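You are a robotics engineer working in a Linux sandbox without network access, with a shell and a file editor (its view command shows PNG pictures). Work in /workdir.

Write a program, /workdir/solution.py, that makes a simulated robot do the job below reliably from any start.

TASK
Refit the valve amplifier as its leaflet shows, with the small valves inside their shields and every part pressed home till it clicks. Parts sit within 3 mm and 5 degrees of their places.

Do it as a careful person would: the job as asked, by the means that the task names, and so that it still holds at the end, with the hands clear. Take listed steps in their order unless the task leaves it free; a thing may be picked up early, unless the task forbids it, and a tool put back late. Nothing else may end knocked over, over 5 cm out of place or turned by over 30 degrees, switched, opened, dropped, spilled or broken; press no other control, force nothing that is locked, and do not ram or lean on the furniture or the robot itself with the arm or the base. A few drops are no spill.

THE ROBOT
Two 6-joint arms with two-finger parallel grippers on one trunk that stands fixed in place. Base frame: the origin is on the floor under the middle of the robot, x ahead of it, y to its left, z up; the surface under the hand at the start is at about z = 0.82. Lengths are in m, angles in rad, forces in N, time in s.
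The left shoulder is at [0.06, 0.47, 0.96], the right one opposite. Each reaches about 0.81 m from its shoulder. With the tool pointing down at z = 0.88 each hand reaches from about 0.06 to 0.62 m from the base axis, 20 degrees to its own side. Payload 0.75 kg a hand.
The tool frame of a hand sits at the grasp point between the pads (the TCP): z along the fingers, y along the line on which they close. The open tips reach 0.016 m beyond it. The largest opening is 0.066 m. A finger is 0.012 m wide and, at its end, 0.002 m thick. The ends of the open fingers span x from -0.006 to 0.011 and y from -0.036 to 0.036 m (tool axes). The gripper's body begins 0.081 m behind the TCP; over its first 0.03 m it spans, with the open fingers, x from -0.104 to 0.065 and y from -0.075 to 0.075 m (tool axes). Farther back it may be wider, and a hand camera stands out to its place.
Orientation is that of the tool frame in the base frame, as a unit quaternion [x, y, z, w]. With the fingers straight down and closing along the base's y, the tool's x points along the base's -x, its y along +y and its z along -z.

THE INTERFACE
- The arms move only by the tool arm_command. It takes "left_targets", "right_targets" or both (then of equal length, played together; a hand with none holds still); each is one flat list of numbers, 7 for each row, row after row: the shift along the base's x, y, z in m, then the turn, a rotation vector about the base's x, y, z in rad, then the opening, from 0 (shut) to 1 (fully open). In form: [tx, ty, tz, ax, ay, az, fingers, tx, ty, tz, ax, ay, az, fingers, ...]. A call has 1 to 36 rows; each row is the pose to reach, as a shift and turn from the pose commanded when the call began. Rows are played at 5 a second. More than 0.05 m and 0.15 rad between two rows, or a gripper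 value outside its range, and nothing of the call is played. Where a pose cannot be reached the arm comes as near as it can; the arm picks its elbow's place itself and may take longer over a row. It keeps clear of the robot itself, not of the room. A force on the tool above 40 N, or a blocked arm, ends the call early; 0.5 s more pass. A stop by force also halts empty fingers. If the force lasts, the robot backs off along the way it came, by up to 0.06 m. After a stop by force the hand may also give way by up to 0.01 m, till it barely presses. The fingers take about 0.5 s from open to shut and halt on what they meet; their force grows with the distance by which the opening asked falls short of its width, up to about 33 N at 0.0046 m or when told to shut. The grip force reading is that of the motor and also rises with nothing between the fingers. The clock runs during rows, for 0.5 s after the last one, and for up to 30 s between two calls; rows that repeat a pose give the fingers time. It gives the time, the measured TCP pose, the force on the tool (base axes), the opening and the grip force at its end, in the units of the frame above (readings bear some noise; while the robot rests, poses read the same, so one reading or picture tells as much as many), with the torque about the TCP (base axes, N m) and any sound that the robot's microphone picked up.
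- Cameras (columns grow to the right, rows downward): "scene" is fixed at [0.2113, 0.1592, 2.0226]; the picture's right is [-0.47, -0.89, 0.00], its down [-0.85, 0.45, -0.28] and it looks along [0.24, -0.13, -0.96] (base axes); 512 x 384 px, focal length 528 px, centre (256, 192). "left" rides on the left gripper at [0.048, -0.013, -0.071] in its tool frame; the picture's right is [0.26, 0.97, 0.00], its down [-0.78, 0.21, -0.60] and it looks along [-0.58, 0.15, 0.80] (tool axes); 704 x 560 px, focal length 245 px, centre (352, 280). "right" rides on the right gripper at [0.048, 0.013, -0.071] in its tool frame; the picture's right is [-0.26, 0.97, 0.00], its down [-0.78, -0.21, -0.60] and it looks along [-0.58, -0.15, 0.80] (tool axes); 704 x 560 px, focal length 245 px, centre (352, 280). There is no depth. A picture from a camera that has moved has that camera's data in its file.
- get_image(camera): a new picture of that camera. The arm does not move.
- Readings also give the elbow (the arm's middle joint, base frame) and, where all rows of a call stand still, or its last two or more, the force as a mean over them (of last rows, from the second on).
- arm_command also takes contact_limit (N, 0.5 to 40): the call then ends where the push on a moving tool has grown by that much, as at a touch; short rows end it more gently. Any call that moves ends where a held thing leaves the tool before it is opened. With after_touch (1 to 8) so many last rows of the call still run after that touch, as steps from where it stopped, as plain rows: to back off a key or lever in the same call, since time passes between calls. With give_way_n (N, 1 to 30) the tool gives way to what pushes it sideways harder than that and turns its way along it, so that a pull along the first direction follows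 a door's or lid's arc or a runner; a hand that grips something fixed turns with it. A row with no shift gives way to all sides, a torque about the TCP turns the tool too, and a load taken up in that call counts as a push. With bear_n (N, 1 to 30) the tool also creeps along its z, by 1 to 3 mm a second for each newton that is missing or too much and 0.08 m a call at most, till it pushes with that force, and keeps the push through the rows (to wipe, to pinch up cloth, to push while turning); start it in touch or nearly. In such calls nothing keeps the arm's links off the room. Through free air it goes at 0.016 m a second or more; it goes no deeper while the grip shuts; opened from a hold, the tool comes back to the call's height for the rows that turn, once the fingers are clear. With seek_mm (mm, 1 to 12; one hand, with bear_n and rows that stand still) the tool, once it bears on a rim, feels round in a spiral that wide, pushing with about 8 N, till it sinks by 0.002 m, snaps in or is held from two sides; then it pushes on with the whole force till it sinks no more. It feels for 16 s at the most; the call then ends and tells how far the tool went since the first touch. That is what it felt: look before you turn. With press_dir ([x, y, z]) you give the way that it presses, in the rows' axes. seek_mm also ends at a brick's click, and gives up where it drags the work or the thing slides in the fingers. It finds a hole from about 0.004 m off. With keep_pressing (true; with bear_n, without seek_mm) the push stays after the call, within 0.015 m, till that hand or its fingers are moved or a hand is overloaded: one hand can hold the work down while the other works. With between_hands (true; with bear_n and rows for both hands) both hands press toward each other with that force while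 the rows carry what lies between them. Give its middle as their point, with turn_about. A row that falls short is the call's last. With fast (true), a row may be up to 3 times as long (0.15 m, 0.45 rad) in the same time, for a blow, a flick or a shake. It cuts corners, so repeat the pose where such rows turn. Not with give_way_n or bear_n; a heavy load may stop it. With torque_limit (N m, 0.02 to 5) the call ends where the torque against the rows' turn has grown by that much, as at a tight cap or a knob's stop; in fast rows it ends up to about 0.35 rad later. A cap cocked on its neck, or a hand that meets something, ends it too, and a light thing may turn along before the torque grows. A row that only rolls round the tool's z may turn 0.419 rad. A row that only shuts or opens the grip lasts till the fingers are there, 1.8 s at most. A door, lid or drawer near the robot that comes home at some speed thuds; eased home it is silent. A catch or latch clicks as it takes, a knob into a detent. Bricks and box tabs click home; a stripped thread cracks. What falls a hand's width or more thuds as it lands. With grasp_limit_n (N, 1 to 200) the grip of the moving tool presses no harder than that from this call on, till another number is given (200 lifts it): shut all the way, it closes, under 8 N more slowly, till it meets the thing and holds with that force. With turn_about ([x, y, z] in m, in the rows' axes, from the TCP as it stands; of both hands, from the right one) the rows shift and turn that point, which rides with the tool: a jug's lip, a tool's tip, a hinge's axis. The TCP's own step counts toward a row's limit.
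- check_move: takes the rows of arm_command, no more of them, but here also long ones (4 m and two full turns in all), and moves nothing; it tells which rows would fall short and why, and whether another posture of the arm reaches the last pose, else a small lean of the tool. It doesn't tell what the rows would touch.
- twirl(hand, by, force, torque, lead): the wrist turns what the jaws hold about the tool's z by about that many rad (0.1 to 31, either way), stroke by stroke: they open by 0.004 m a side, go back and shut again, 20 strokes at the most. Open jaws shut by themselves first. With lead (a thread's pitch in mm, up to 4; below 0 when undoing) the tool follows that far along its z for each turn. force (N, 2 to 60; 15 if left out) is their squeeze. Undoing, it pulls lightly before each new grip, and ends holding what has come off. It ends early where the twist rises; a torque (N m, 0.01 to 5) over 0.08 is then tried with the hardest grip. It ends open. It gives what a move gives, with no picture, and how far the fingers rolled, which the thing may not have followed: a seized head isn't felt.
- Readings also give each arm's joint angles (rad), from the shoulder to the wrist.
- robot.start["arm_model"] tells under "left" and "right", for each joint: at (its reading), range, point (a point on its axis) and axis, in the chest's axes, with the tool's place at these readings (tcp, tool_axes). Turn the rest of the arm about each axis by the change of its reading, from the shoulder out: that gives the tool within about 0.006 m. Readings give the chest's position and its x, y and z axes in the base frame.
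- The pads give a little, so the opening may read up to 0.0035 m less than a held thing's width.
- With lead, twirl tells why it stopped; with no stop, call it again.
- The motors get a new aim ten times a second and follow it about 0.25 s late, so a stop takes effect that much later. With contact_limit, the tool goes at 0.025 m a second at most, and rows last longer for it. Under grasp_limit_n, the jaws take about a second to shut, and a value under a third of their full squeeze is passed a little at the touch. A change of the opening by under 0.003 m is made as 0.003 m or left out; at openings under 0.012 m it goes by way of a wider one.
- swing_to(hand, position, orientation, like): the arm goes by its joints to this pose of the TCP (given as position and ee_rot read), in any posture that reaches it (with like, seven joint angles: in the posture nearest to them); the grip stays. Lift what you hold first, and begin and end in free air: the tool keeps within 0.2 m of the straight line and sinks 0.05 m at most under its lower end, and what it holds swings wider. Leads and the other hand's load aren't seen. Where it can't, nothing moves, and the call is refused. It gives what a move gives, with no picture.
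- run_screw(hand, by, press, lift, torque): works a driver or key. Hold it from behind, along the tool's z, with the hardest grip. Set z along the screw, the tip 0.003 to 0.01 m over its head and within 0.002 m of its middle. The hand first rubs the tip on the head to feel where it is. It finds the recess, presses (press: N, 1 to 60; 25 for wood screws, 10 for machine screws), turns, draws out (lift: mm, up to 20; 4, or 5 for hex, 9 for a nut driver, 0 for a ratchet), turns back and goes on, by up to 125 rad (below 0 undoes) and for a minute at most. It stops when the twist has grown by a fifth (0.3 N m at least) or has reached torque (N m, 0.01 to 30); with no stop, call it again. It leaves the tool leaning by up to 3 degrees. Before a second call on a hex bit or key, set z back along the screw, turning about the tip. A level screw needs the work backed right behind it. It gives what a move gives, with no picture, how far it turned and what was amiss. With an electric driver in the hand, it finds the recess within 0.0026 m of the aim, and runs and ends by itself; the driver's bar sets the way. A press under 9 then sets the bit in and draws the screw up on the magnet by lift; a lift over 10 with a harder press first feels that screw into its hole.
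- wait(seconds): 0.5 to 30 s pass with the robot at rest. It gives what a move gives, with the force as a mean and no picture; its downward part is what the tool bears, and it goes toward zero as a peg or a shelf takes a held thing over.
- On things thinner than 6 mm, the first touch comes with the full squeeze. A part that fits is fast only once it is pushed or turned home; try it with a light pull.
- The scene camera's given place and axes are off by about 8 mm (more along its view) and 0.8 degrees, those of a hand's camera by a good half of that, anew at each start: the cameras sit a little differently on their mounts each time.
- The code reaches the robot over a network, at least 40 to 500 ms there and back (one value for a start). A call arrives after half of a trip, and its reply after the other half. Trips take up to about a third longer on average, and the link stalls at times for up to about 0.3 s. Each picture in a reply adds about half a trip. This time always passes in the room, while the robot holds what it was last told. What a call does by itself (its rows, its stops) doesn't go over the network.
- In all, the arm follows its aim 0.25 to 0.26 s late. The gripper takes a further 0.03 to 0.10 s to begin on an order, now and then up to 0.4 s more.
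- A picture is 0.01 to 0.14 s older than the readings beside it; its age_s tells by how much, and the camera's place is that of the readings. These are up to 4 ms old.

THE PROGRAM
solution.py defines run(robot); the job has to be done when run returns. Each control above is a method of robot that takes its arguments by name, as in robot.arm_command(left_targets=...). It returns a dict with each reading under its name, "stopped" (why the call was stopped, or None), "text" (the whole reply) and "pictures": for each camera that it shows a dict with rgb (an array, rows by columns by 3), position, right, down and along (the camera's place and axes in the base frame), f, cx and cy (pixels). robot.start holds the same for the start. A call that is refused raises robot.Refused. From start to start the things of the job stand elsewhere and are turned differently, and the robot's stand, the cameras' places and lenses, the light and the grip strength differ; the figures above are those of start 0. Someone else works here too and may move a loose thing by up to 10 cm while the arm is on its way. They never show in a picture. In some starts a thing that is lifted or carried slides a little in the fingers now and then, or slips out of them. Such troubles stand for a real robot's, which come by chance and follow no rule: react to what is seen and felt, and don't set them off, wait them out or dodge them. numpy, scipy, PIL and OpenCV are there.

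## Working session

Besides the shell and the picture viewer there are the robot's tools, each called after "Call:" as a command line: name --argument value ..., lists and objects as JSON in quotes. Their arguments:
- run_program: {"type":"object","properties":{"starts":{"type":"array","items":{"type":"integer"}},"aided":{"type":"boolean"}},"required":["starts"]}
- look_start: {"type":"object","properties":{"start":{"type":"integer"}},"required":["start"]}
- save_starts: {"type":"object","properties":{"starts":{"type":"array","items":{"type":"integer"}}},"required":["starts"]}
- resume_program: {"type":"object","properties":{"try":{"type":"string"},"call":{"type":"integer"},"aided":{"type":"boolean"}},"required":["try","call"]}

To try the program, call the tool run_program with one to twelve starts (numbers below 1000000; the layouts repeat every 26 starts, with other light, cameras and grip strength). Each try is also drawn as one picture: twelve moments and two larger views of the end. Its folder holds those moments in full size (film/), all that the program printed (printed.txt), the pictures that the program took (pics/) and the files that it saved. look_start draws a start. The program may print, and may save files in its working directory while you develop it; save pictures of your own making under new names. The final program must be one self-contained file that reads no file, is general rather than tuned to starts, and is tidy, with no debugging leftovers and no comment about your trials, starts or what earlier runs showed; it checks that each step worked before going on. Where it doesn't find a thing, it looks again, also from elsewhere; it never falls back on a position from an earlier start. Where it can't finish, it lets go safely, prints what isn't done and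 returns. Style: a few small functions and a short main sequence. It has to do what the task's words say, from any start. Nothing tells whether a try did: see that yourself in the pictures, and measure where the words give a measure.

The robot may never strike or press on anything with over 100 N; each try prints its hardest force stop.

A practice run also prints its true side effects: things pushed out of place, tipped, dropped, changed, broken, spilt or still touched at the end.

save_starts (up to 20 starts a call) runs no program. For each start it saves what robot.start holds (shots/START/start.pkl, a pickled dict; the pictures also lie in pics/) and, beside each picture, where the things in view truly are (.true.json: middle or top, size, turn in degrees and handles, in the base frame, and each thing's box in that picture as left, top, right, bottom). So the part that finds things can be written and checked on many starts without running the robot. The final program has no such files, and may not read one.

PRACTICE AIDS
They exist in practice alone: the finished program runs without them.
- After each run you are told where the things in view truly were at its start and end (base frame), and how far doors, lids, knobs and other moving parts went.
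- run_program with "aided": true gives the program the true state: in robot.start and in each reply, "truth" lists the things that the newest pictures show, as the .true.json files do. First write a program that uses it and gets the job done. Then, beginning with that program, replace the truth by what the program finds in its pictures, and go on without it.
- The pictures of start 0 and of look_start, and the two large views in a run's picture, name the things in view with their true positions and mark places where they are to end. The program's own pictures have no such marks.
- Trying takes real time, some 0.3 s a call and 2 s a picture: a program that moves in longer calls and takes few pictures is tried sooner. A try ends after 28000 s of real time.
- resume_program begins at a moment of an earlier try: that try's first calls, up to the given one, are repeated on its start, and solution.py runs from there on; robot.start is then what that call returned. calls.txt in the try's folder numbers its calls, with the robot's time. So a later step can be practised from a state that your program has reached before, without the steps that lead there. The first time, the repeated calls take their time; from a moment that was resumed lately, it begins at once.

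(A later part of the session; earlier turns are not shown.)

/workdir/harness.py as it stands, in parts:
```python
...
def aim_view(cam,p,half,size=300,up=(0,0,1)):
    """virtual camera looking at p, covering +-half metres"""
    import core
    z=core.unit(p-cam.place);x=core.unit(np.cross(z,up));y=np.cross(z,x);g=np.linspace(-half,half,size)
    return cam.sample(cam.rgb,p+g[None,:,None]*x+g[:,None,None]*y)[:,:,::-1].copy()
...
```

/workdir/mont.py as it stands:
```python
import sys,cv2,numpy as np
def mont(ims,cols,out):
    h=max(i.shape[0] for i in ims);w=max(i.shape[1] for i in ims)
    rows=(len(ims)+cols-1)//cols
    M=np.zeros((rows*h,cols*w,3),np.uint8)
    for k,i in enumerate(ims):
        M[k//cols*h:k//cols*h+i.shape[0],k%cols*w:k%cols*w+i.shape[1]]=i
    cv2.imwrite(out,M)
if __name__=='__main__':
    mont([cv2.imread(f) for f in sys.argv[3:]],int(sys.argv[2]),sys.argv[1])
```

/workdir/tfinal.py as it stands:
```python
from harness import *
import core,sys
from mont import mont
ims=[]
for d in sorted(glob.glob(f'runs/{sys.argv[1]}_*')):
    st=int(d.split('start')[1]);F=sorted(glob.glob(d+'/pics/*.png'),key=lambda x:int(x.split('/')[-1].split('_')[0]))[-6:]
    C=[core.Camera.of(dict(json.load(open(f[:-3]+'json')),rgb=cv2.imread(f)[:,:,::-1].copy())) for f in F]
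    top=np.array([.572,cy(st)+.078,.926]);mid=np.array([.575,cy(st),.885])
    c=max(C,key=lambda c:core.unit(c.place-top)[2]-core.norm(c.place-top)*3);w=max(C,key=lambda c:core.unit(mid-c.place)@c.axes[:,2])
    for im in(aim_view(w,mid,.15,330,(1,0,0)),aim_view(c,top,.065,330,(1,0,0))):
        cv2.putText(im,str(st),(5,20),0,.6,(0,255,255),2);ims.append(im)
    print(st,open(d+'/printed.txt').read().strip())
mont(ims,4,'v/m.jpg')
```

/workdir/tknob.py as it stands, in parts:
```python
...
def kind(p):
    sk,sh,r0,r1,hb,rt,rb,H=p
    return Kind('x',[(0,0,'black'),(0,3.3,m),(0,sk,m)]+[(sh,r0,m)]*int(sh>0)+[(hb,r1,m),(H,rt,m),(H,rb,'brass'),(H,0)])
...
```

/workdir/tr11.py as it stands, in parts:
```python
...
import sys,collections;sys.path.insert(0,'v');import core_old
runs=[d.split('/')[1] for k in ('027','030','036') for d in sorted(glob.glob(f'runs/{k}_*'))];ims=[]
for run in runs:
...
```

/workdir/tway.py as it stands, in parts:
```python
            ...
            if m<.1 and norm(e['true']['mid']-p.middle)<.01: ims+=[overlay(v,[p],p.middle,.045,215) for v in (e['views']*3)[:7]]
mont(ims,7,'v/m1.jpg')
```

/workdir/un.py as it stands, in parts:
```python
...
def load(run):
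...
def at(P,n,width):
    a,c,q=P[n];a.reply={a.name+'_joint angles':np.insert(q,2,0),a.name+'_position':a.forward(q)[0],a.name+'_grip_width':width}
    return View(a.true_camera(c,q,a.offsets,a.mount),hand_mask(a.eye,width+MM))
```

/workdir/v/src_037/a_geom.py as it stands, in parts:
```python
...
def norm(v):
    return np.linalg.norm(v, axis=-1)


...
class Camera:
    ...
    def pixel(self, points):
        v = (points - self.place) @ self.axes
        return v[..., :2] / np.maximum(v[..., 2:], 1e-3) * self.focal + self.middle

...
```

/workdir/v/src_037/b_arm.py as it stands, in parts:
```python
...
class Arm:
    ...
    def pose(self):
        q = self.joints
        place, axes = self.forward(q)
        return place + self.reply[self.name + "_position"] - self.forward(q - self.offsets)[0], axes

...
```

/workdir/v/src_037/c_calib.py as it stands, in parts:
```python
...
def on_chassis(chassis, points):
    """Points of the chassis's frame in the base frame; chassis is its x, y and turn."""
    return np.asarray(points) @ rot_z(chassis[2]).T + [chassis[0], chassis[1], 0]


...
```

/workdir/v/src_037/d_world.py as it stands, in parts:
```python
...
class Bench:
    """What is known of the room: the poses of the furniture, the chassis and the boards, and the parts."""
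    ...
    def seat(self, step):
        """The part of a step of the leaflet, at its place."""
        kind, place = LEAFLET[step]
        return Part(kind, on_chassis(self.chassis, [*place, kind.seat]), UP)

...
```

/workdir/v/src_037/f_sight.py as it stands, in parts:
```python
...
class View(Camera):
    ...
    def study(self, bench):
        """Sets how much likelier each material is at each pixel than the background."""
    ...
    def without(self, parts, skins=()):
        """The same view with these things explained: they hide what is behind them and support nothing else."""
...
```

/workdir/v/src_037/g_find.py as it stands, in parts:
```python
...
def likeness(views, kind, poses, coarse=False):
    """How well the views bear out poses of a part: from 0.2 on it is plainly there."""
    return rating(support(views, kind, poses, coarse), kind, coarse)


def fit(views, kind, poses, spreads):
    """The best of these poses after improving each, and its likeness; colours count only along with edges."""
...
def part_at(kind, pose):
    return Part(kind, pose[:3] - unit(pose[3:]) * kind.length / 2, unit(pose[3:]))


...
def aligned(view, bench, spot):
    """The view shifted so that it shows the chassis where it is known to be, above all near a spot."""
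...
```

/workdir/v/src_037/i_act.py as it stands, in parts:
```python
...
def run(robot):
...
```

Call:
run_program --starts '[144,145,146,147,148,149]'

```text
start 144: the program ran to its end; ended at 1666 s after 676 calls; force stops 0; side effects: none; picture: runs/039_start144/film.png
truly, at the start (base frame, m): red-based valve middle [0.594, 0.242, 0.878], turned -90.0 degrees; blue capacitor middle [0.594, 0.17, 0.861], turned -90.0 degrees; black-based valve middle [0.594, 0.098, 0.872], turned -90.0 degrees; black-based valve middle [0.472, 0.082, 0.835], turned -172.0 degrees; small valve middle [0.536, 0.242, 0.858], turned -90.0 degrees; small valve middle [0.536, 0.17, 0.858], turned -90.0 degrees; valve shield middle [0.637, -0.295, 0.852], turned -114.0 degrees; valve shield middle [0.604, -0.386, 0.87], turned -101.0 degrees; red pilot jewel middle [0.591, -0.456, 0.846], turned -101.0 degrees; cream knob middle [0.525, -0.262, 0.835], turned 86.0 degrees; brown knob middle [0.555, -0.406, 0.847], turned -89.0 degrees; brown knob middle [0.526, -0.352, 0.847], turned 102.0 degrees; postal scale power switch middle [0.524, 0.545, 0.851], turned to -10.0 degrees (shut -10.0, open 10.0); amplifier chassis middle [0.58, -0.105, 0.864], turned -90.0 degrees; postal scale tare button middle [0.525, 0.38, 0.849], slid to -0.0 (shut 0.0, open 0.003); postal scale middle [0.65, 0.46, 0.843], turned -90.0 degrees
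truly, at the end (base frame, m): red-based valve middle [0.627, -0.08, 0.914], turned 11.0 degrees; blue capacitor middle [0.627, -0.147, 0.897], turned -99.0 degrees; black-based valve middle [0.572, -0.127, 0.907], turned -141.0 degrees; black-based valve middle [0.573, -0.197, 0.907], turned 163.0 degrees; valve shield middle [0.572, -0.057, 0.895], turned 169.0 degrees; valve shield middle [0.572, 0.003, 0.895], turned -33.0 degrees; red pilot jewel middle [0.522, 0.003, 0.882], turned -41.0 degrees; cream knob middle [0.523, -0.057, 0.874], turned 7.0 degrees; brown knob middle [0.522, -0.197, 0.874], turned -90.0 degrees; brown knob middle [0.522, -0.127, 0.874], turned 104.0 degrees; postal scale power switch middle [0.524, 0.545, 0.851], turned to -10.0 degrees (shut -10.0, open 10.0); postal scale tare button middle [0.525, 0.38, 0.849], slid to -0.0 (shut 0.0, open 0.003); knob board middle [0.576, -0.38, 0.829], turned -101.0 degrees; postal scale middle [0.65, 0.46, 0.843], turned -90.0 degrees
truly, parts that move: postal scale power switch turns from -10 (shut) to 10 (open) degrees: -10 at the start, -10 to -10 on the way, -10 at the end; postal scale tare button slides from 0 (shut) to 3 (open) mm: -0 at the start, -0 to -0 on the way, -0 at the end; barcode scanner power switch turns from -10 (shut) to 10 (open) degrees: -10 at the start, -10 to -10 on the way, -10 at the end; impulse sealer arm turns from -48 (shut) to 0 (open) degrees: -48 at the start, -48 to -48 on the way, -48 at the end; impulse sealer timer dial turns from 0 (shut) to 120 (open) degrees: 0 at the start, 0 to 0 on the way, 0 at the end

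start 145: the program ran to its end; ended at 1661 s after 732 calls; force stops 0; side effects: none; picture: runs/039_start145/film.png
truly, at the start (base frame, m): red-based valve middle [0.596, 0.355, 0.878], turned -88.0 degrees; blue capacitor middle [0.599, 0.283, 0.861], turned -88.0 degrees; black-based valve middle [0.602, 0.211, 0.872], turned -88.0 degrees; black-based valve middle [0.544, 0.209, 0.872], turned -88.0 degrees; small valve middle [0.538, 0.353, 0.858], turned -88.0 degrees; small valve middle [0.494, 0.268, 0.83], turned -90.0 degrees; valve shield middle [0.596, -0.213, 0.87], turned -93.0 degrees; valve shield middle [0.566, -0.285, 0.852], turned -168.0 degrees; red pilot jewel middle [0.588, -0.357, 0.846], turned -93.0 degrees; cream knob middle [0.485, -0.262, 0.835], turned 64.0 degrees; brown knob middle [0.454, -0.349, 0.829], turned -97.0 degrees; postal scale power switch middle [0.524, 0.645, 0.851], turned to -10.0 degrees (shut -10.0, open 10.0); amplifier chassis middle [0.58, -0.005, 0.864], turned -90.0 degrees; knob board middle [0.563, -0.283, 0.829], turned -93.0 degrees; postal scale middle [0.65, 0.56, 0.843], turned -90.0 degrees
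truly, at the end (base frame, m): red-based valve middle [0.627, 0.02, 0.914], turned -38.0 degrees; blue capacitor middle [0.627, -0.047, 0.897], turned 19.0 degrees; black-based valve middle [0.572, -0.097, 0.907], turned 93.0 degrees; black-based valve middle [0.572, -0.027, 0.907], turned -78.0 degrees; small valve middle [0.572, 0.103, 0.893], turned -98.0 degrees; valve shield middle [0.572, 0.103, 0.895], turned -40.0 degrees; valve shield middle [0.572, 0.043, 0.895], turned -160.0 degrees; red pilot jewel middle [0.522, 0.103, 0.882], turned -124.0 degrees; cream knob middle [0.523, 0.043, 0.874], turned -93.0 degrees; brown knob middle [0.522, -0.097, 0.874], turned 59.0 degrees; brown knob middle [0.522, -0.027, 0.874], turned 19.0 degrees; postal scale power switch middle [0.524, 0.645, 0.851], turned to -10.0 degrees (shut -10.0, open 10.0); padded envelope middle [0.35, -0.81, 0.827], turned -88.0 degrees; knob board middle [0.563, -0.283, 0.829], turned -93.0 degrees; valve board middle [0.57, 0.282, 0.829], turned -88.0 degrees; postal scale middle [0.65, 0.56, 0.843], turned -90.0 degrees
truly, parts that move: postal scale power switch turns from -10 (shut) to 10 (open) degrees: -10 at the start, -10 to -10 on the way, -10 at the end; barcode scanner power switch turns from -10 (shut) to 10 (open) degrees: -10 at the start, -10 to -10 on the way, -10 at the end; postal scale tare button slides from 0 (shut) to 3 (open) mm: -0 at the start, -0 to -0 on the way, -0 at the end; impulse sealer timer dial turns from 0 (shut) to 120 (open) degrees: 0 at the start, 0 to 0 on the way, 0 at the end; impulse sealer arm turns from -48 (shut) to 0 (open) degrees: -48 at the start, -48 to -48 on the way, -48 at the end; tape gun tape roll turns from 0 (shut) to 360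 (open) degrees: 0 at the start, 0 to 0 on the way, 0 at the end

start 146: the program ran to its end; ended at 1404 s after 610 calls; force stops 0; side effects: none; picture: runs/039_start146/film.png
truly, at the start (base frame, m): red-based valve middle [0.601, 0.34, 0.878], turned -100.0 degrees; blue capacitor middle [0.589, 0.269, 0.861], turned -100.0 degrees; black-based valve middle [0.577, 0.198, 0.872], turned -100.0 degrees; black-based valve middle [0.52, 0.208, 0.872], turned -100.0 degrees; small valve middle [0.544, 0.35, 0.858], turned -100.0 degrees; small valve middle [0.532, 0.279, 0.858], turned -100.0 degrees; valve shield middle [0.587, -0.212, 0.87], turned -80.0 degrees; valve shield middle [0.599, -0.283, 0.87], turned -80.0 degrees; red pilot jewel middle [0.611, -0.354, 0.846], turned -80.0 degrees; cream knob middle [0.525, -0.24, 0.847], turned 154.0 degrees; brown knob middle [0.539, -0.319, 0.847], turned 43.0 degrees; brown knob middle [0.559, -0.387, 0.847], turned -113.0 degrees; valve board middle [0.56, 0.274, 0.829], turned -100.0 degrees; amplifier chassis middle [0.58, -0.005, 0.864], turned -90.0 degrees; knob board middle [0.57, -0.288, 0.829], turned -80.0 degrees
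truly, at the end (base frame, m): red-based valve middle [0.627, 0.02, 0.914], turned -50.0 degrees; blue capacitor middle [0.627, -0.047, 0.897], turned 58.0 degrees; black-based valve middle [0.573, -0.097, 0.908], turned -123.0 degrees; black-based valve middle [0.572, -0.027, 0.907], turned 150.0 degrees; small valve middle [0.572, 0.043, 0.893], turned -70.0 degrees; valve shield middle [0.572, 0.103, 0.895], turned -28.0 degrees; valve shield middle [0.572, 0.043, 0.895], turned -52.0 degrees; red pilot jewel middle [0.522, 0.103, 0.882], turned -125.0 degrees; cream knob middle [0.523, 0.043, 0.874], turned -166.0 degrees; brown knob middle [0.522, -0.097, 0.874], turned 34.0 degrees; brown knob middle [0.522, -0.027, 0.874], turned -63.0 degrees; postal scale tare button middle [0.525, 0.48, 0.849], slid to -0.0 (shut 0.0, open 0.003); padded envelope middle [0.35, -0.81, 0.827], turned -88.0 degrees; knob board middle [0.57, -0.288, 0.829], turned -80.0 degrees; thank-you card middle [0.58, -0.71, 0.82], turned -90.0 degrees; plastic card middle [0.65, -0.59, 0.82], turned -90.0 degrees
truly, parts that move: postal scale tare button slides from 0 (shut) to 3 (open) mm: -0 at the start, -0 to -0 on the way, -0 at the end; postal scale power switch turns from -10 (shut) to 10 (open) degrees: -10 at the start, -10 to -10 on the way, -10 at the end; barcode scanner power switch turns from -10 (shut) to 10 (open) degrees: -10 at the start, -10 to -10 on the way, -10 at the end; impulse sealer timer dial turns from 0 (shut) to 120 (open) degrees: 0 at the start, 0 to 0 on the way, 0 at the end; impulse sealer arm turns from -48 (shut) to 0 (open) degrees: -48 at the start, -48 to -48 on the way, -48 at the end

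start 147: the program ran to its end; ended at 1395 s after 563 calls; force stops 0; side effects: none; picture: runs/039_start147/film.png
truly, at the start (base frame, m): red-based valve middle [0.572, 0.27, 0.878], turned -95.0 degrees; blue capacitor middle [0.566, 0.199, 0.861], turned -95.0 degrees; black-based valve middle [0.56, 0.127, 0.872], turned -95.0 degrees; black-based valve middle [0.502, 0.132, 0.872], turned -95.0 degrees; small valve middle [0.514, 0.275, 0.858], turned -95.0 degrees; small valve middle [0.508, 0.204, 0.858], turned -95.0 degrees; valve shield middle [0.62, -0.323, 0.87], turned -86.0 degrees; valve shield middle [0.636, -0.476, 0.852], turned -122.0 degrees; red pilot jewel middle [0.514, -0.368, 0.83], turned -179.0 degrees; cream knob middle [0.551, -0.307, 0.847], turned 50.0 degrees; brown knob middle [0.568, -0.399, 0.847], turned -86.0 degrees; brown knob middle [0.552, -0.455, 0.847], turned -146.0 degrees; postal scale power switch middle [0.524, 0.545, 0.851], turned to -10.0 degrees (shut -10.0, open 10.0); amplifier chassis middle [0.58, -0.105, 0.864], turned -90.0 degrees; postal scale tare button middle [0.525, 0.38, 0.849], slid to -0.0 (shut 0.0, open 0.003); postal scale middle [0.65, 0.46, 0.843], turned -90.0 degrees
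truly, at the end (base frame, m): red-based valve middle [0.627, -0.08, 0.914], turned 11.0 degrees; blue capacitor middle [0.626, -0.147, 0.897], turned 27.0 degrees; black-based valve middle [0.572, -0.197, 0.907], turned -43.0 degrees; black-based valve middle [0.573, -0.127, 0.907], turned -145.0 degrees; valve shield middle [0.572, 0.003, 0.895], turned -98.0 degrees; valve shield middle [0.572, -0.057, 0.895], turned 169.0 degrees; red pilot jewel middle [0.522, 0.003, 0.882], turned -83.0 degrees; cream knob middle [0.523, -0.057, 0.874], turned 60.0 degrees; brown knob middle [0.522, -0.127, 0.874], turned -86.0 degrees; brown knob middle [0.522, -0.197, 0.874], turned -166.0 degrees; postal scale power switch middle [0.524, 0.545, 0.851], turned to -10.0 degrees (shut -10.0, open 10.0); postal scale tare button middle [0.525, 0.38, 0.849], slid to -0.0 (shut 0.0, open 0.003); knob board middle [0.597, -0.397, 0.829], turned -86.0 degrees; postal scale middle [0.65, 0.46, 0.843], turned -90.0 degrees
truly, parts that move: postal scale power switch turns from -10 (shut) to 10 (open) degrees: -10 at the start, -10 to -10 on the way, -10 at the end; postal scale tare button slides from 0 (shut) to 3 (open) mm: -0 at the start, -0 to -0 on the way, -0 at the end; barcode scanner power switch turns from -10 (shut) to 10 (open) degrees: -10 at the start, -10 to -10 on the way, -10 at the end; impulse sealer timer dial turns from 0 (shut) to 120 (open) degrees: 0 at the start, 0 to 0 on the way, 0 at the end; impulse sealer arm turns from -48 (shut) to 0 (open) degrees: -48 at the start, -48 to -48 on the way, -48 at the end

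start 148: the program ran to its end; ended at 1740 s after 751 calls; force stops 0; side effects: none; picture: runs/039_start148/film.png
truly, at the start (base frame, m): red-based valve middle [0.595, 0.343, 0.878], turned -88.0 degrees; blue capacitor middle [0.597, 0.271, 0.861], turned -88.0 degrees; black-based valve middle [0.599, 0.199, 0.872], turned -88.0 degrees; black-based valve middle [0.541, 0.197, 0.872], turned -88.0 degrees; small valve middle [0.516, 0.386, 0.83], turned -5.0 degrees; small valve middle [0.539, 0.269, 0.858], turned -88.0 degrees; valve shield middle [0.556, -0.307, 0.852], turned -118.0 degrees; valve shield middle [0.649, -0.209, 0.852], turned -179.0 degrees; red pilot jewel middle [0.605, -0.403, 0.829], turned -164.0 degrees; cream knob middle [0.578, -0.213, 0.847], turned -90.0 degrees; brown knob middle [0.649, -0.361, 0.847], turned -144.0 degrees; brown knob middle [0.578, -0.357, 0.847], turned -90.0 degrees; padded envelope middle [0.35, -0.81, 0.827], turned -88.0 degrees; postal scale power switch middle [0.525, 0.645, 0.851], turned to -10.0 degrees (shut -10.0, open 10.0); thank-you card middle [0.58, -0.71, 0.82], turned -90.0 degrees; parcel middle [0.31, -1.05, 0.845], turned -100.0 degrees
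truly, at the end (base frame, m): red-based valve middle [0.627, 0.02, 0.914], turned -37.0 degrees; blue capacitor middle [0.627, -0.047, 0.897], turned 82.0 degrees; black-based valve middle [0.572, -0.097, 0.907], turned 76.0 degrees; black-based valve middle [0.572, -0.027, 0.907], turned -79.0 degrees; small valve middle [0.572, 0.043, 0.893], turned -147.0 degrees; small valve middle [0.572, 0.103, 0.893], turned -98.0 degrees; valve shield middle [0.572, 0.103, 0.895], turned 116.0 degrees; valve shield middle [0.572, 0.043, 0.895], turned -148.0 degrees; red pilot jewel middle [0.522, 0.103, 0.882], turned -131.0 degrees; cream knob middle [0.523, 0.043, 0.874], turned -50.0 degrees; brown knob middle [0.522, -0.097, 0.874], turned -38.0 degrees; brown knob middle [0.522, -0.027, 0.874], turned -80.0 degrees; padded envelope middle [0.35, -0.81, 0.827], turned -88.0 degrees; thank-you card middle [0.58, -0.71, 0.82], turned -90.0 degrees; postal scale middle [0.65, 0.56, 0.843], turned -90.0 degrees
truly, parts that move: postal scale power switch turns from -10 (shut) to 10 (open) degrees: -10 at the start, -10 to -10 on the way, -10 at the end; barcode scanner power switch turns from -10 (shut) to 10 (open) degrees: -10 at the start, -10 to -10 on the way, -10 at the end; impulse sealer arm turns from -48 (shut) to 0 (open) degrees: -48 at the start, -48 to -48 on the way, -48 at the end; postal scale tare button slides from 0 (shut) to 3 (open) mm: -0 at the start, -0 to -0 on the way, -0 at the end; impulse sealer timer dial turns from 0 (shut) to 120 (open) degrees: 0 at the start, 0 to 0 on the way, 0 at the end
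Trouble: the brown knob is not where it was

start 149: the program ran to its end; ended at 1328 s after 592 calls; force stops 0; side effects: none; picture: runs/039_start149/film.png
truly, at the start (base frame, m): red-based valve middle [0.591, 0.394, 0.878], turned -87.0 degrees; blue capacitor middle [0.595, 0.322, 0.861], turned -87.0 degrees; black-based valve middle [0.598, 0.25, 0.872], turned -87.0 degrees; black-based valve middle [0.448, 0.214, 0.835], turned 94.0 degrees; small valve middle [0.533, 0.391, 0.858], turned -87.0 degrees; small valve middle [0.537, 0.319, 0.858], turned -87.0 degrees; valve shield middle [0.632, -0.17, 0.87], turned -94.0 degrees; valve shield middle [0.627, -0.242, 0.87], turned -94.0 degrees; red pilot jewel middle [0.622, -0.313, 0.846], turned -94.0 degrees; cream knob middle [0.559, -0.16, 0.847], turned 51.0 degrees; brown knob middle [0.558, -0.267, 0.847], turned 113.0 degrees; brown knob middle [0.565, -0.309, 0.847], turned -94.0 degrees; valve board middle [0.566, 0.32, 0.829], turned -87.0 degrees; amplifier chassis middle [0.58, 0.045, 0.864], turned -90.0 degrees; postal scale tare button middle [0.525, 0.53, 0.849], slid to -0.0 (shut 0.0, open 0.003); barcode scanner power switch middle [0.675, 0.39, 0.843], turned to -10.0 degrees (shut -10.0, open 10.0)
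truly, at the end (base frame, m): red-based valve middle [0.628, 0.07, 0.914], turned -137.0 degrees; blue capacitor middle [0.627, 0.003, 0.897], turned 3.0 degrees; black-based valve middle [0.573, 0.022, 0.907], turned -126.0 degrees; black-based valve middle [0.573, -0.048, 0.907], turned -110.0 degrees; small valve middle [0.572, 0.153, 0.893], turned -97.0 degrees; valve shield middle [0.572, 0.093, 0.895], turned -14.0 degrees; valve shield middle [0.572, 0.153, 0.895], turned -59.0 degrees; red pilot jewel middle [0.522, 0.153, 0.882], turned -113.0 degrees; cream knob middle [0.523, 0.093, 0.874], turned 91.0 degrees; brown knob middle [0.522, -0.047, 0.874], turned 144.0 degrees; brown knob middle [0.522, 0.023, 0.874], turned -123.0 degrees; postal scale tare button middle [0.525, 0.53, 0.849], slid to -0.0 (shut 0.0, open 0.003); padded envelope middle [0.35, -0.76, 0.827], turned -88.0 degrees; postal scale power switch middle [0.525, 0.695, 0.851], turned to -10.0 degrees (shut -10.0, open 10.0); valve board middle [0.566, 0.32, 0.829], turned -87.0 degrees; thank-you card middle [0.58, -0.66, 0.82], turned -90.0 degrees
truly, parts that move: postal scale tare button slides from 0 (shut) to 3 (open) mm: -0 at the start, -0 to -0 on the way, -0 at the end; barcode scanner power switch turns from -10 (shut) to 10 (open) degrees: -10 at the start, -10 to -10 on the way, -10 at the end; postal scale power switch turns from -10 (shut) to 10 (open) degrees: -10 at the start, -10 to -10 on the way, -10 at the end; impulse sealer timer dial turns from 0 (shut) to 120 (open) degrees: 0 at the start, 0 to 0 on the way, 0 at the end; impulse sealer arm turns from -48 (shut) to 0 (open) degrees: -48 at the start, -48 to -48 on the way, -48 at the end
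```

```bash
cd /workdir && python tfinal.py 039; cat un.py; head -5 runs/039_start148/calls.txt; tail -5 runs/039_start148/calls.txt; ls runs/039_start148/film; ls runs/039_start148/pics | tail -4; cat harness.py | head -60
```

```text
144 
145 
146 
147 
148 Trouble: the brown knob is not where it was
149 
"""rebuilds the cameras of an unaided run from its pictures"""
from harness import *
import core
from core import *
def load(run):
    d='/workdir/runs/'+run;st=int(run.split('start')[1]);r=Fake();r.start=pickle.load(open(f'/workdir/shots/{st}/start.pkl','rb'))
    arms={n:Arm(r,n) for n in('left','right')};arms['left'].partner,arms['right'].partner=arms['right'],arms['left']
    G=[int(c[0]) for c in map(str.split,open(d+'/calls.txt')) if c[-1]=='get_image']
    F=[x for x in sorted(glob.glob(d+'/pics/*.png'),key=lambda x:int(x.split('/')[-1].split('_')[0])) if '/000_' not in x];P={}
    for n,f in zip(G,F):
        h=f.split('_')[-1][:-4]
        if h=='scene': continue
        c=Camera.of(dict(json.load(open(f[:-3]+'json')),rgb=cv2.imread(f)[:,:,::-1].copy()));a=arms[h];e=a.eye
        A=c.axes@e.axes.T;P[n]=(a,c,a.inverse(c.place-A@e.place,A,True))
    shots=[P[n] for n in sorted(P) if n<40 and np.isfinite(P[n][2][0])];chassis=np.array([.58,cy(st),0]);A=list(arms.values())
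    rings=[search_rings(c,chassis) for _,c,_ in shots]
    for _ in range(3):
        S=[(*s,x) for s,x in zip(shots,rings) if len(x)>=4];chassis,m=fit_calibration(A,chassis,S)
        rings=[sight_rings(a.true_camera(c,q,a.offsets,a.mount),chassis,range(7)) for a,c,q in shots]
    print(len(S),chassis*1000,np.median(abs(m)),[(a.offsets*1000,a.mount*1000) for a in A])
    return arms,chassis,P
def at(P,n,width):
    a,c,q=P[n];a.reply={a.name+'_joint angles':np.insert(q,2,0),a.name+'_position':a.forward(q)[0],a.name+'_grip_width':width}
    return View(a.true_camera(c,q,a.offsets,a.mount),hand_mask(a.eye,width+MM))
1 0.8 s swing_to
2 3.1 s arm_command
3 4.0 s swing_to
4 6.3 s arm_command
5 6.5 s get_image
747 1731.4 s swing_to
748 1732.5 s arm_command
749 1737.2 s arm_command
750 1738.2 s swing_to
751 1739.5 s arm_command
00_0s.png
01_45s.png
02_82s.png
03_185s.png
04_260s.png
05_412s.png
06_583s.png
07_861s.png
08_1007s.png
09_1248s.png
10_1467s.png
11_1740s.png
805_right.json
805_right.png
807_right.json
807_right.png
import os
os.environ['OPENBLAS_NUM_THREADS']='1'
import pickle,time,json,glob,numpy as np,cv2
cv2.setNumThreads(1)
np.set_printoptions(precision=2,suppress=True,linewidth=170)
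class Logged:
    """wraps the robot and writes each call to log.pkl"""
    def __init__(s,robot): s._r=robot;s.start=robot.start;s.Refused=robot.Refused;s.f=open('log.pkl','wb');s.n=0;s.np=0;s.truth=robot.start.get('truth');s.state=None
    def note(s,kind,**k): pickle.dump(dict(kind=kind,n=s.n,np=s.np,**k),s.f);s.f.flush()
    def __getattr__(s,name):
        def call(**k):
            s.n+=1;r=getattr(s._r,name)(**k);d={a:b for a,b in r.items() if a!='pictures'}
            if 'clock' in r: s.state={a:b for a,b in d.items() if a not in('truth','text')}
            if r.get('pictures'): s.np+=1;d['pic']={a:b for a,b in r['pictures'][k['camera']].items() if a!='rgb'};d['state']=s.state
            if r.get('truth'): s.truth=r['truth']
            s.note(name,args=k,r=d);return r
        return call
def read(run):
    L=[];f=open(f'/workdir/runs/{run}/log.pkl','rb')
    try:
        while 1:L.append(pickle.load(f))
    except (EOFError,pickle.UnpicklingError): pass
    F=[x for x in sorted(glob.glob(f'/workdir/runs/{run}/pics/*.png') or glob.glob(f'/workdir/v/keep/{run}/*.png'),key=lambda x:int(x.split('/')[-1].split('_')[0])) if '/000_' not in x]
    G=[e for e in L if e['kind']=='get_image']
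    if len(F)>len(G) and not F[0].split('/')[-1].startswith('00'): F=F[len(F)-len(G):]
    for e,x in zip(G,F): e['file']=x
    return L
def rgb(e): return np.ascontiguousarray(cv2.imread(e['file'])[:,:,::-1])
def things(start):
    T={}
    for c in ['scene','left','right']:
        for t in json.load(open(f'/workdir/shots/{start%26}/pics/000_{c}.true.json'))['things']:
            if 'size' in t: T[(t['name'],tuple(t['centre']))]=t
    return list(T.values())
def which_start(): return int(os.getcwd().split('start')[-1].split('_')[0])
class Fake: pass
def calib(run,L):
    R=pickle.load(open('/workdir/v/recal.pkl','rb')) if os.path.exists('/workdir/v/recal.pkl') else {}
    return R.get(run) or [e for e in L if e['kind']=='cal'][-1]
def views(run):
    """calibrated cameras of a run"""
    import core
    L=read(run);cal=calib(run,L);out=[]
    for i,e in enumerate(L):
        if e['kind']!='get_image' or 'file' not in e: continue
        h=e['args']['camera'];P=dict(e['r']['pic'],rgb=rgb(e));cam=core.Camera.of(P);r=Fake();r.start=e['r']['state'];arms={}
        for n in('left','right'):
            a=arms[n]=core.Arm(r,n);a.offsets,a.mount=cal['cal'][n]
        raw=cam
        if h!='scene': a=arms[h];cam=a.true_camera(cam,a.joints-a.offsets,a.offsets,a.mount)
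        tag=L[i+1]['tag'] if i+1<len(L) and L[i+1]['kind']=='tag' else None
        out.append(dict(cam=cam,raw=raw,h=h,arms=arms,tag=tag,file=e['file'],n=e['n'],c=cal['c']))
    return out
def to_mine(p,c,cy):
    import core
    return core.on_chassis(c,np.array(p)-[.58,cy,0])
CY={2:.095,3:-.105,9:-.055,12:-.055,13:-.105,14:-.105,17:-.105,19:.045,22:-.105,23:-.055,25:-.105}
def cy(st): return CY.get(st%26,-.005)
def aim_view(cam,p,half,size=300,up=(0,0,1)):
    """virtual camera looking at p, covering +-half metres"""
```

View /workdir/runs/039_start148/film.png

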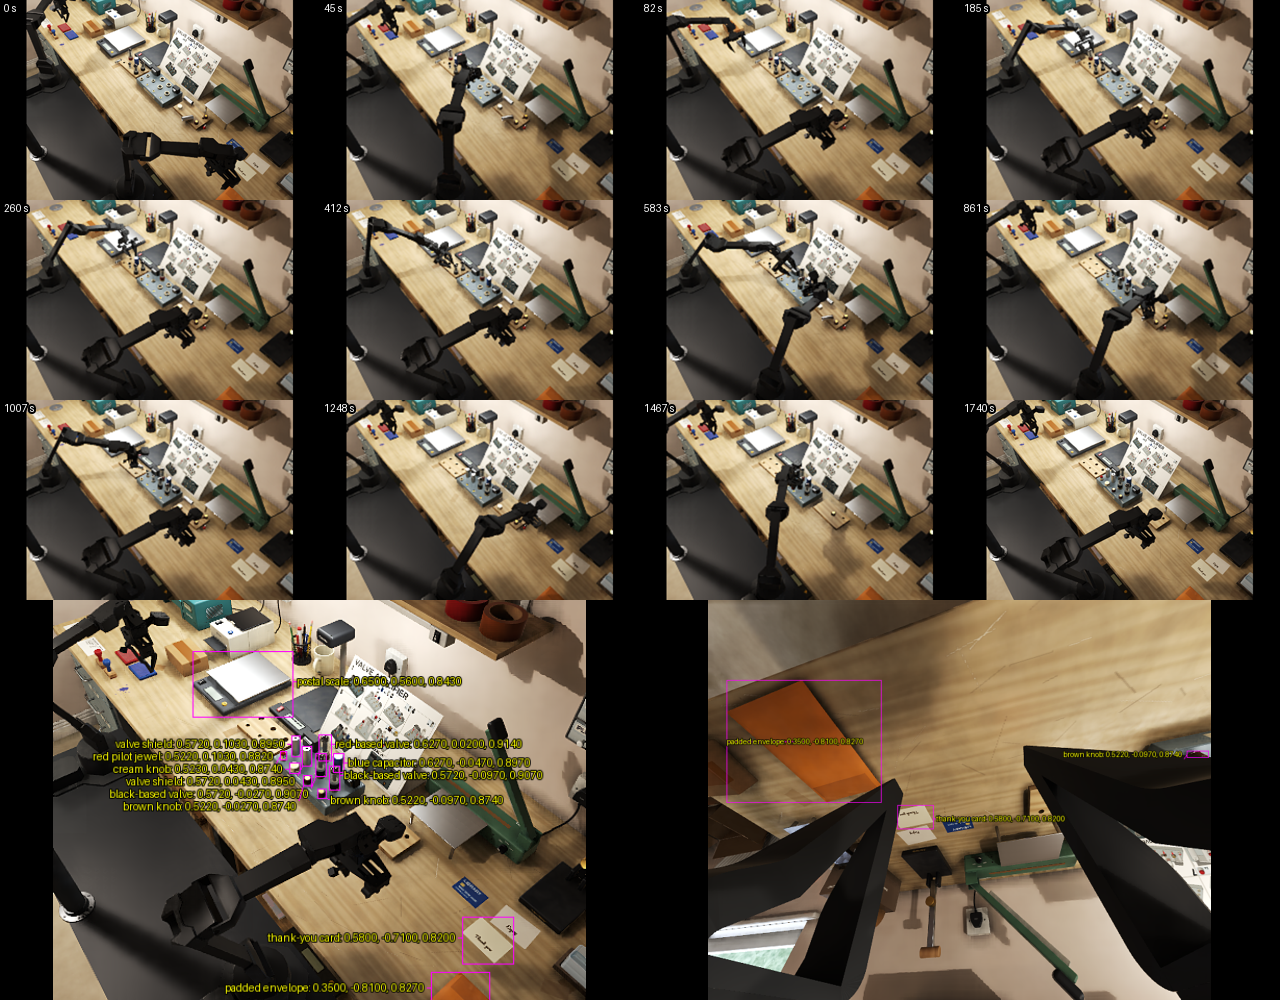

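Call:
save_starts --starts '[138,139,140,141,142,143,144,145,146,147,148,149]'

```text
shots/138: start.pkl, pics/000_scene.true.json, pics/000_right.true.json, pics/000_left.true.json
shots/139: start.pkl, pics/000_scene.true.json, pics/000_right.true.json, pics/000_left.true.json
shots/140: start.pkl, pics/000_scene.true.json, pics/000_right.true.json, pics/000_left.true.json
shots/141: start.pkl, pics/000_scene.true.json, pics/000_right.true.json, pics/000_left.true.json
shots/142: start.pkl, pics/000_scene.true.json, pics/000_right.true.json, pics/000_left.true.json
shots/143: start.pkl, pics/000_scene.true.json, pics/000_right.true.json, pics/000_left.true.json
shots/144: start.pkl, pics/000_scene.true.json, pics/000_right.true.json, pics/000_left.true.json
shots/145: start.pkl, pics/000_scene.true.json, pics/000_right.true.json, pics/000_left.true.json
shots/146: start.pkl, pics/000_scene.true.json, pics/000_right.true.json, pics/000_left.true.json
shots/147: start.pkl, pics/000_scene.true.json, pics/000_right.true.json, pics/000_left.true.json
shots/148: start.pkl, pics/000_scene.true.json, pics/000_right.true.json, pics/000_left.true.json
shots/149: start.pkl, pics/000_scene.true.json, pics/000_right.true.json, pics/000_left.true.json
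```

```bash
cd /workdir && sed -n 60,80p harness.py && cat mont.py && nproc && cat > tcheck.py <<'EOF'
"""offline: small valves before the shields go on, and tilt of the seated tall parts"""
from un import *
import sys,io,contextlib
from multiprocessing import Pool
def one(run):
    with contextlib.redirect_stdout(io.StringIO()): arms,ch,P=load(run)
    b=Bench(ch);V={}
    for n in sorted(P):
        if n>60 and np.isfinite(P[n][2][0]):
            v=at(P,n,.066)
            if norm(v.place-on_chassis(ch,[0,0,.89]))<.36: v.study(b);V[n]=v
    N=sorted(V);out=[];ims=[]
    for step in (0,1,2,3,4,5,6,7):
        s=b.seat(step);others=[b.seat(k) for k in range(12 if step not in(4,5) else 6) if norm((b.seat(k).foot-s.foot)[:2])>.01]
        sc={n:likeness([V[n]],s.kind,s.pose[None])[0] for n in N}
        use=N[len(N)//2:] if step<4 else N[-len(N)//4:] if step>5 else N
        best=sorted(use,key=lambda n:-sc[n])[:7 if step not in(4,5) else 4]
        b.done=list(range(8 if step not in(4,5) else 6))
        W=[aligned(V[n],b,s.foot).without(others) for n in best]
        p,l=fit(W,s.kind,np.tile(s.pose,(4,1)),[.001,.001,.001,.03,.03,0]);q=part_at(s.kind,p)
        out.append('%s %.1fmm %.1f° (%.2f)'%(s.kind.name[:5],norm(q.middle-s.middle)*1e3,np.degrees(np.arccos(q.axis[2])),l))
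        if step in(4,5):
            im=aim_view(V[best[0]],s.middle,.042,200,(0,0,1));cv2.putText(im,run[-3:],(4,16),0,.5,(0,255,255),2);ims.append(im)
    return run,out,ims
if __name__=='__main__':
    runs=[os.path.basename(d) for k in sys.argv[1:] for d in sorted(glob.glob(f'runs/{k}_*'))]
    from mont import mont
    ims=[]
    with Pool(4) as p:
        for r,o,i in p.imap(one,runs): print(r[-3:],' | '.join(o),flush=True);ims+=i
    mont(ims,6,'v/m1.jpg')
EOF
timeout 570 python tcheck.py 038 039
```

```text
    """virtual camera looking at p, covering +-half metres"""
    import core
    z=core.unit(p-cam.place);x=core.unit(np.cross(z,up));y=np.cross(z,x);g=np.linspace(-half,half,size)
    return cam.sample(cam.rgb,p+g[None,:,None]*x+g[:,None,None]*y)[:,:,::-1].copy()
def myviews(run):
    import core
    V=views(run);st=int(run.split('start')[1]);import pickle
    for v in V:
        if v['h']=='scene': continue
        a=v['arms'][v['h']];p,A=a.pose;c=v['cam']
        eye=core.Camera(A.T@(c.place-p),A.T@c.axes,c.focal,c.rgb);v['eye']=eye
        v['view']=core.View(c,core.hand_mask(eye,a.width+.001))
    return V
def overlay(cam,things,aim,half,size=360):
    """a picture turned to face a point, with the outlines of things"""
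    import core
    z=core.unit(aim-cam.place);x=core.unit(np.cross(z,(0,0,1)));y=np.cross(z,x);d=core.norm(aim-cam.place)
    im=(255*(aim_view(cam,aim,half,size)/255.)**.7).astype(np.uint8);v=core.Camera(cam.place,np.array([x,y,z]).T,d/half*(size-1)/2,im)
    for k,t in enumerate(things):
        pts=core.appearance(t.kind)[0];s=cam.place-t.middle
        w=int(round(np.arccos(np.clip(core.unit(s)@t.axis,-1,1))/np.pi*45));a=core.unit(np.cross(t.axis,s))
import sys,cv2,numpy as np
def mont(ims,cols,out):
    h=max(i.shape[0] for i in ims);w=max(i.shape[1] for i in ims)
    rows=(len(ims)+cols-1)//cols
    M=np.zeros((rows*h,cols*w,3),np.uint8)
    for k,i in enumerate(ims):
        M[k//cols*h:k//cols*h+i.shape[0],k%cols*w:k%cols*w+i.shape[1]]=i
    cv2.imwrite(out,M)
if __name__=='__main__':
    mont([cv2.imread(f) for f in sys.argv[3:]],int(sys.argv[2]),sys.argv[1])
2
138 red-b 0.3mm 0.8° (0.25) | blue  0.7mm 0.6° (0.54) | black 0.3mm 0.4° (0.23) | black 0.2mm 1.1° (0.26) | small 0.3mm 0.8° (0.18) | small 0.4mm 1.9° (0.14) | valve 0.5mm 0.3° (0.29) | valve 0.3mm 0.6° (0.29)
139 red-b 0.4mm 0.1° (0.20) | blue  0.4mm 0.2° (0.51) | black 0.2mm 0.2° (0.22) | black 0.9mm 1.5° (0.21) | small 0.7mm 2.2° (0.12) | small 1.1mm 2.8° (0.09) | valve 0.1mm 0.3° (0.31) | valve 0.1mm 0.1° (0.25)
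140 red-b 0.3mm 0.2° (0.24) | blue  0.9mm 1.0° (0.48) | black 0.2mm 1.3° (0.23) | black 0.8mm 1.3° (0.24) | small 0.4mm 1.4° (0.16) | small 0.5mm 1.1° (0.14) | valve 0.2mm 0.1° (0.31) | valve 0.1mm 0.3° (0.31)
141 red-b 0.6mm 1.0° (0.24) | blue  0.7mm 1.1° (0.48) | black 0.4mm 1.4° (0.25) | black 0.4mm 0.7° (0.26) | small 0.1mm 0.5° (0.18) | small 1.0mm 2.8° (0.15) | valve 0.1mm 0.2° (0.34) | valve 0.5mm 1.2° (0.26)
142 red-b 0.3mm 0.5° (0.20) | blue  0.4mm 0.7° (0.53) | black 0.1mm 0.6° (0.25) | black 0.3mm 0.7° (0.20) | small 0.8mm 2.2° (0.15) | small 1.6mm 2.7° (0.10) | valve 0.2mm 0.1° (0.33) | valve 0.1mm 0.1° (0.26)
143 red-b 0.4mm 0.3° (0.20) | blue  0.4mm 0.8° (0.53) | black 0.1mm 0.1° (0.25) | black 0.5mm 0.7° (0.24) | small 8.6mm 0.9° (0.11) | small 2.3mm 4.1° (0.07) | valve 0.1mm 0.1° (0.34) | valve 0.4mm 1.0° (0.26)
144 red-b 0.1mm 0.2° (0.21) | blue  0.3mm 0.3° (0.58) | black 0.4mm 0.9° (0.20) | black 0.3mm 0.6° (0.24) | small 0.4mm 0.8° (0.14) | small 0.8mm 0.3° (0.09) | valve 0.1mm 0.2° (0.30) | valve 0.1mm 0.1° (0.25)
145 red-b 0.5mm 0.2° (0.23) | blue  0.8mm 1.8° (0.50) | black 0.3mm 1.4° (0.23) | black 0.1mm 0.3° (0.25) | small 1.4mm 0.6° (0.18) | small 0.8mm 1.0° (0.11) | valve 0.3mm 0.4° (0.32) | valve 0.5mm 1.1° (0.29)
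146 red-b 0.4mm 0.6° (0.21) | blue  0.8mm 1.2° (0.53) | black 0.6mm 2.3° (0.22) | black 0.6mm 0.2° (0.23) | small 0.2mm 1.0° (0.20) | small 0.3mm 0.3° (0.16) | valve 0.1mm 0.2° (0.32) | valve 0.3mm 0.3° (0.26)
147 red-b 0.3mm 0.4° (0.24) | blue  0.4mm 2.5° (0.46) | black 0.3mm 1.2° (0.24) | black 0.3mm 1.0° (0.21) | small 0.4mm 0.9° (0.16) | small 0.2mm 0.6° (0.09) | valve 0.0mm 0.2° (0.27) | valve 0.2mm 0.3° (0.24)
148 red-b 0.3mm 0.1° (0.25) | blue  0.3mm 0.1° (0.53) | black 0.3mm 0.8° (0.25) | black 0.8mm 1.8° (0.26) | small 0.6mm 0.6° (0.18) | small 1.3mm 2.4° (0.13) | valve 0.1mm 0.2° (0.31) | valve 0.6mm 1.4° (0.24)
149 red-b 0.4mm 0.3° (0.22) | blue  0.4mm 0.6° (0.52) | black 0.3mm 0.2° (0.24) | black 0.6mm 0.1° (0.26) | small 0.8mm 2.0° (0.16) | small 0.4mm 0.4° (0.16) | valve 0.3mm 0.4° (0.32) | valve 0.1mm 0.3° (0.29)
```

View /workdir/v/m.jpg

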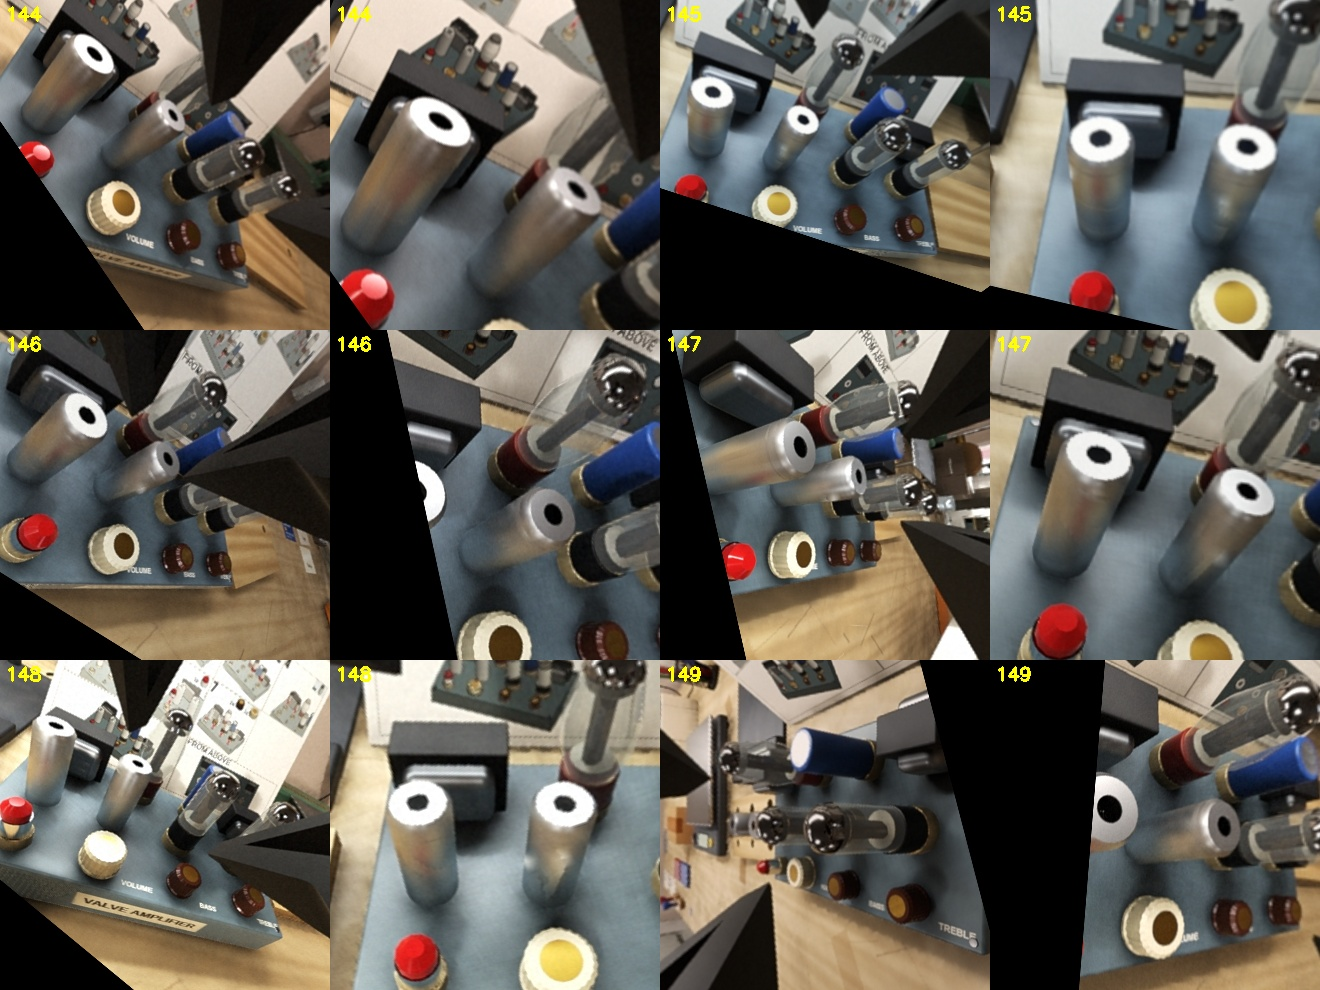

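```bash
cd /workdir && cat > t143.py <<'EOF'
from un import *
from mont import mont
arms,ch,P=load('038_start143');b=Bench(ch);V={}
for n in sorted(P):
    if n>60 and np.isfinite(P[n][2][0]):
        v=at(P,n,.066)
        if norm(v.place-on_chassis(ch,[0,0,.89]))<.36: v.study(b);V[n]=v
N=sorted(V)
for step in(4,5):
    s=b.seat(step);sc={n:likeness([V[n]],s.kind,s.pose[None])[0] for n in N}
    print(step,[(n,round(sc[n],2)) for n in sorted(N,key=lambda n:-sc[n])[:8]])
mid=(b.seat(4).middle+b.seat(5).middle)/2;ims=[]
for n in sorted(P):
    if 215<n<440 and np.isfinite(P[n][2][0]):
        v=at(P,n,.066)
        if np.all(abs(v.pixel(mid)-v.middle)<v.middle) and norm(v.place-mid)<.42:
            im=aim_view(v,mid,.065,215,(0,0,1));cv2.putText(im,str(n),(4,16),0,.5,(0,255,255),2);ims.append(im)
print(len(ims));mont(ims[:36],6,'v/m2.jpg')
EOF
python t143.py
```

```text
16 [ 580.6  -110.56   -9.05] 0.1758780218867514 [(array([ -1.51,   6.33,  -7.41,  28.11, -13.88, -34.98]), array([  2.73, -15.94,   0.84,  -3.  ,   0.53,   3.35])), (array([  3.84,   3.88,   0.05, -32.42,  17.92,  52.46]), array([ 6.93,  7.54,  1.14, -5.03, -1.93,  2.3 ]))]
4 [(719, np.float64(0.07)), (611, np.float64(0.06)), (293, np.float64(0.05)), (712, np.float64(0.04)), (326, np.float64(0.04)), (602, np.float64(0.04)), (609, np.float64(0.04)), (507, np.float64(0.03))]
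5 [(412, np.float64(0.04)), (448, np.float64(0.03)), (602, np.float64(0.03)), (710, np.float64(0.02)), (606, np.float64(0.02)), (492, np.float64(0.02)), (714, np.float64(0.02)), (604, np.float64(0.02))]
19
```

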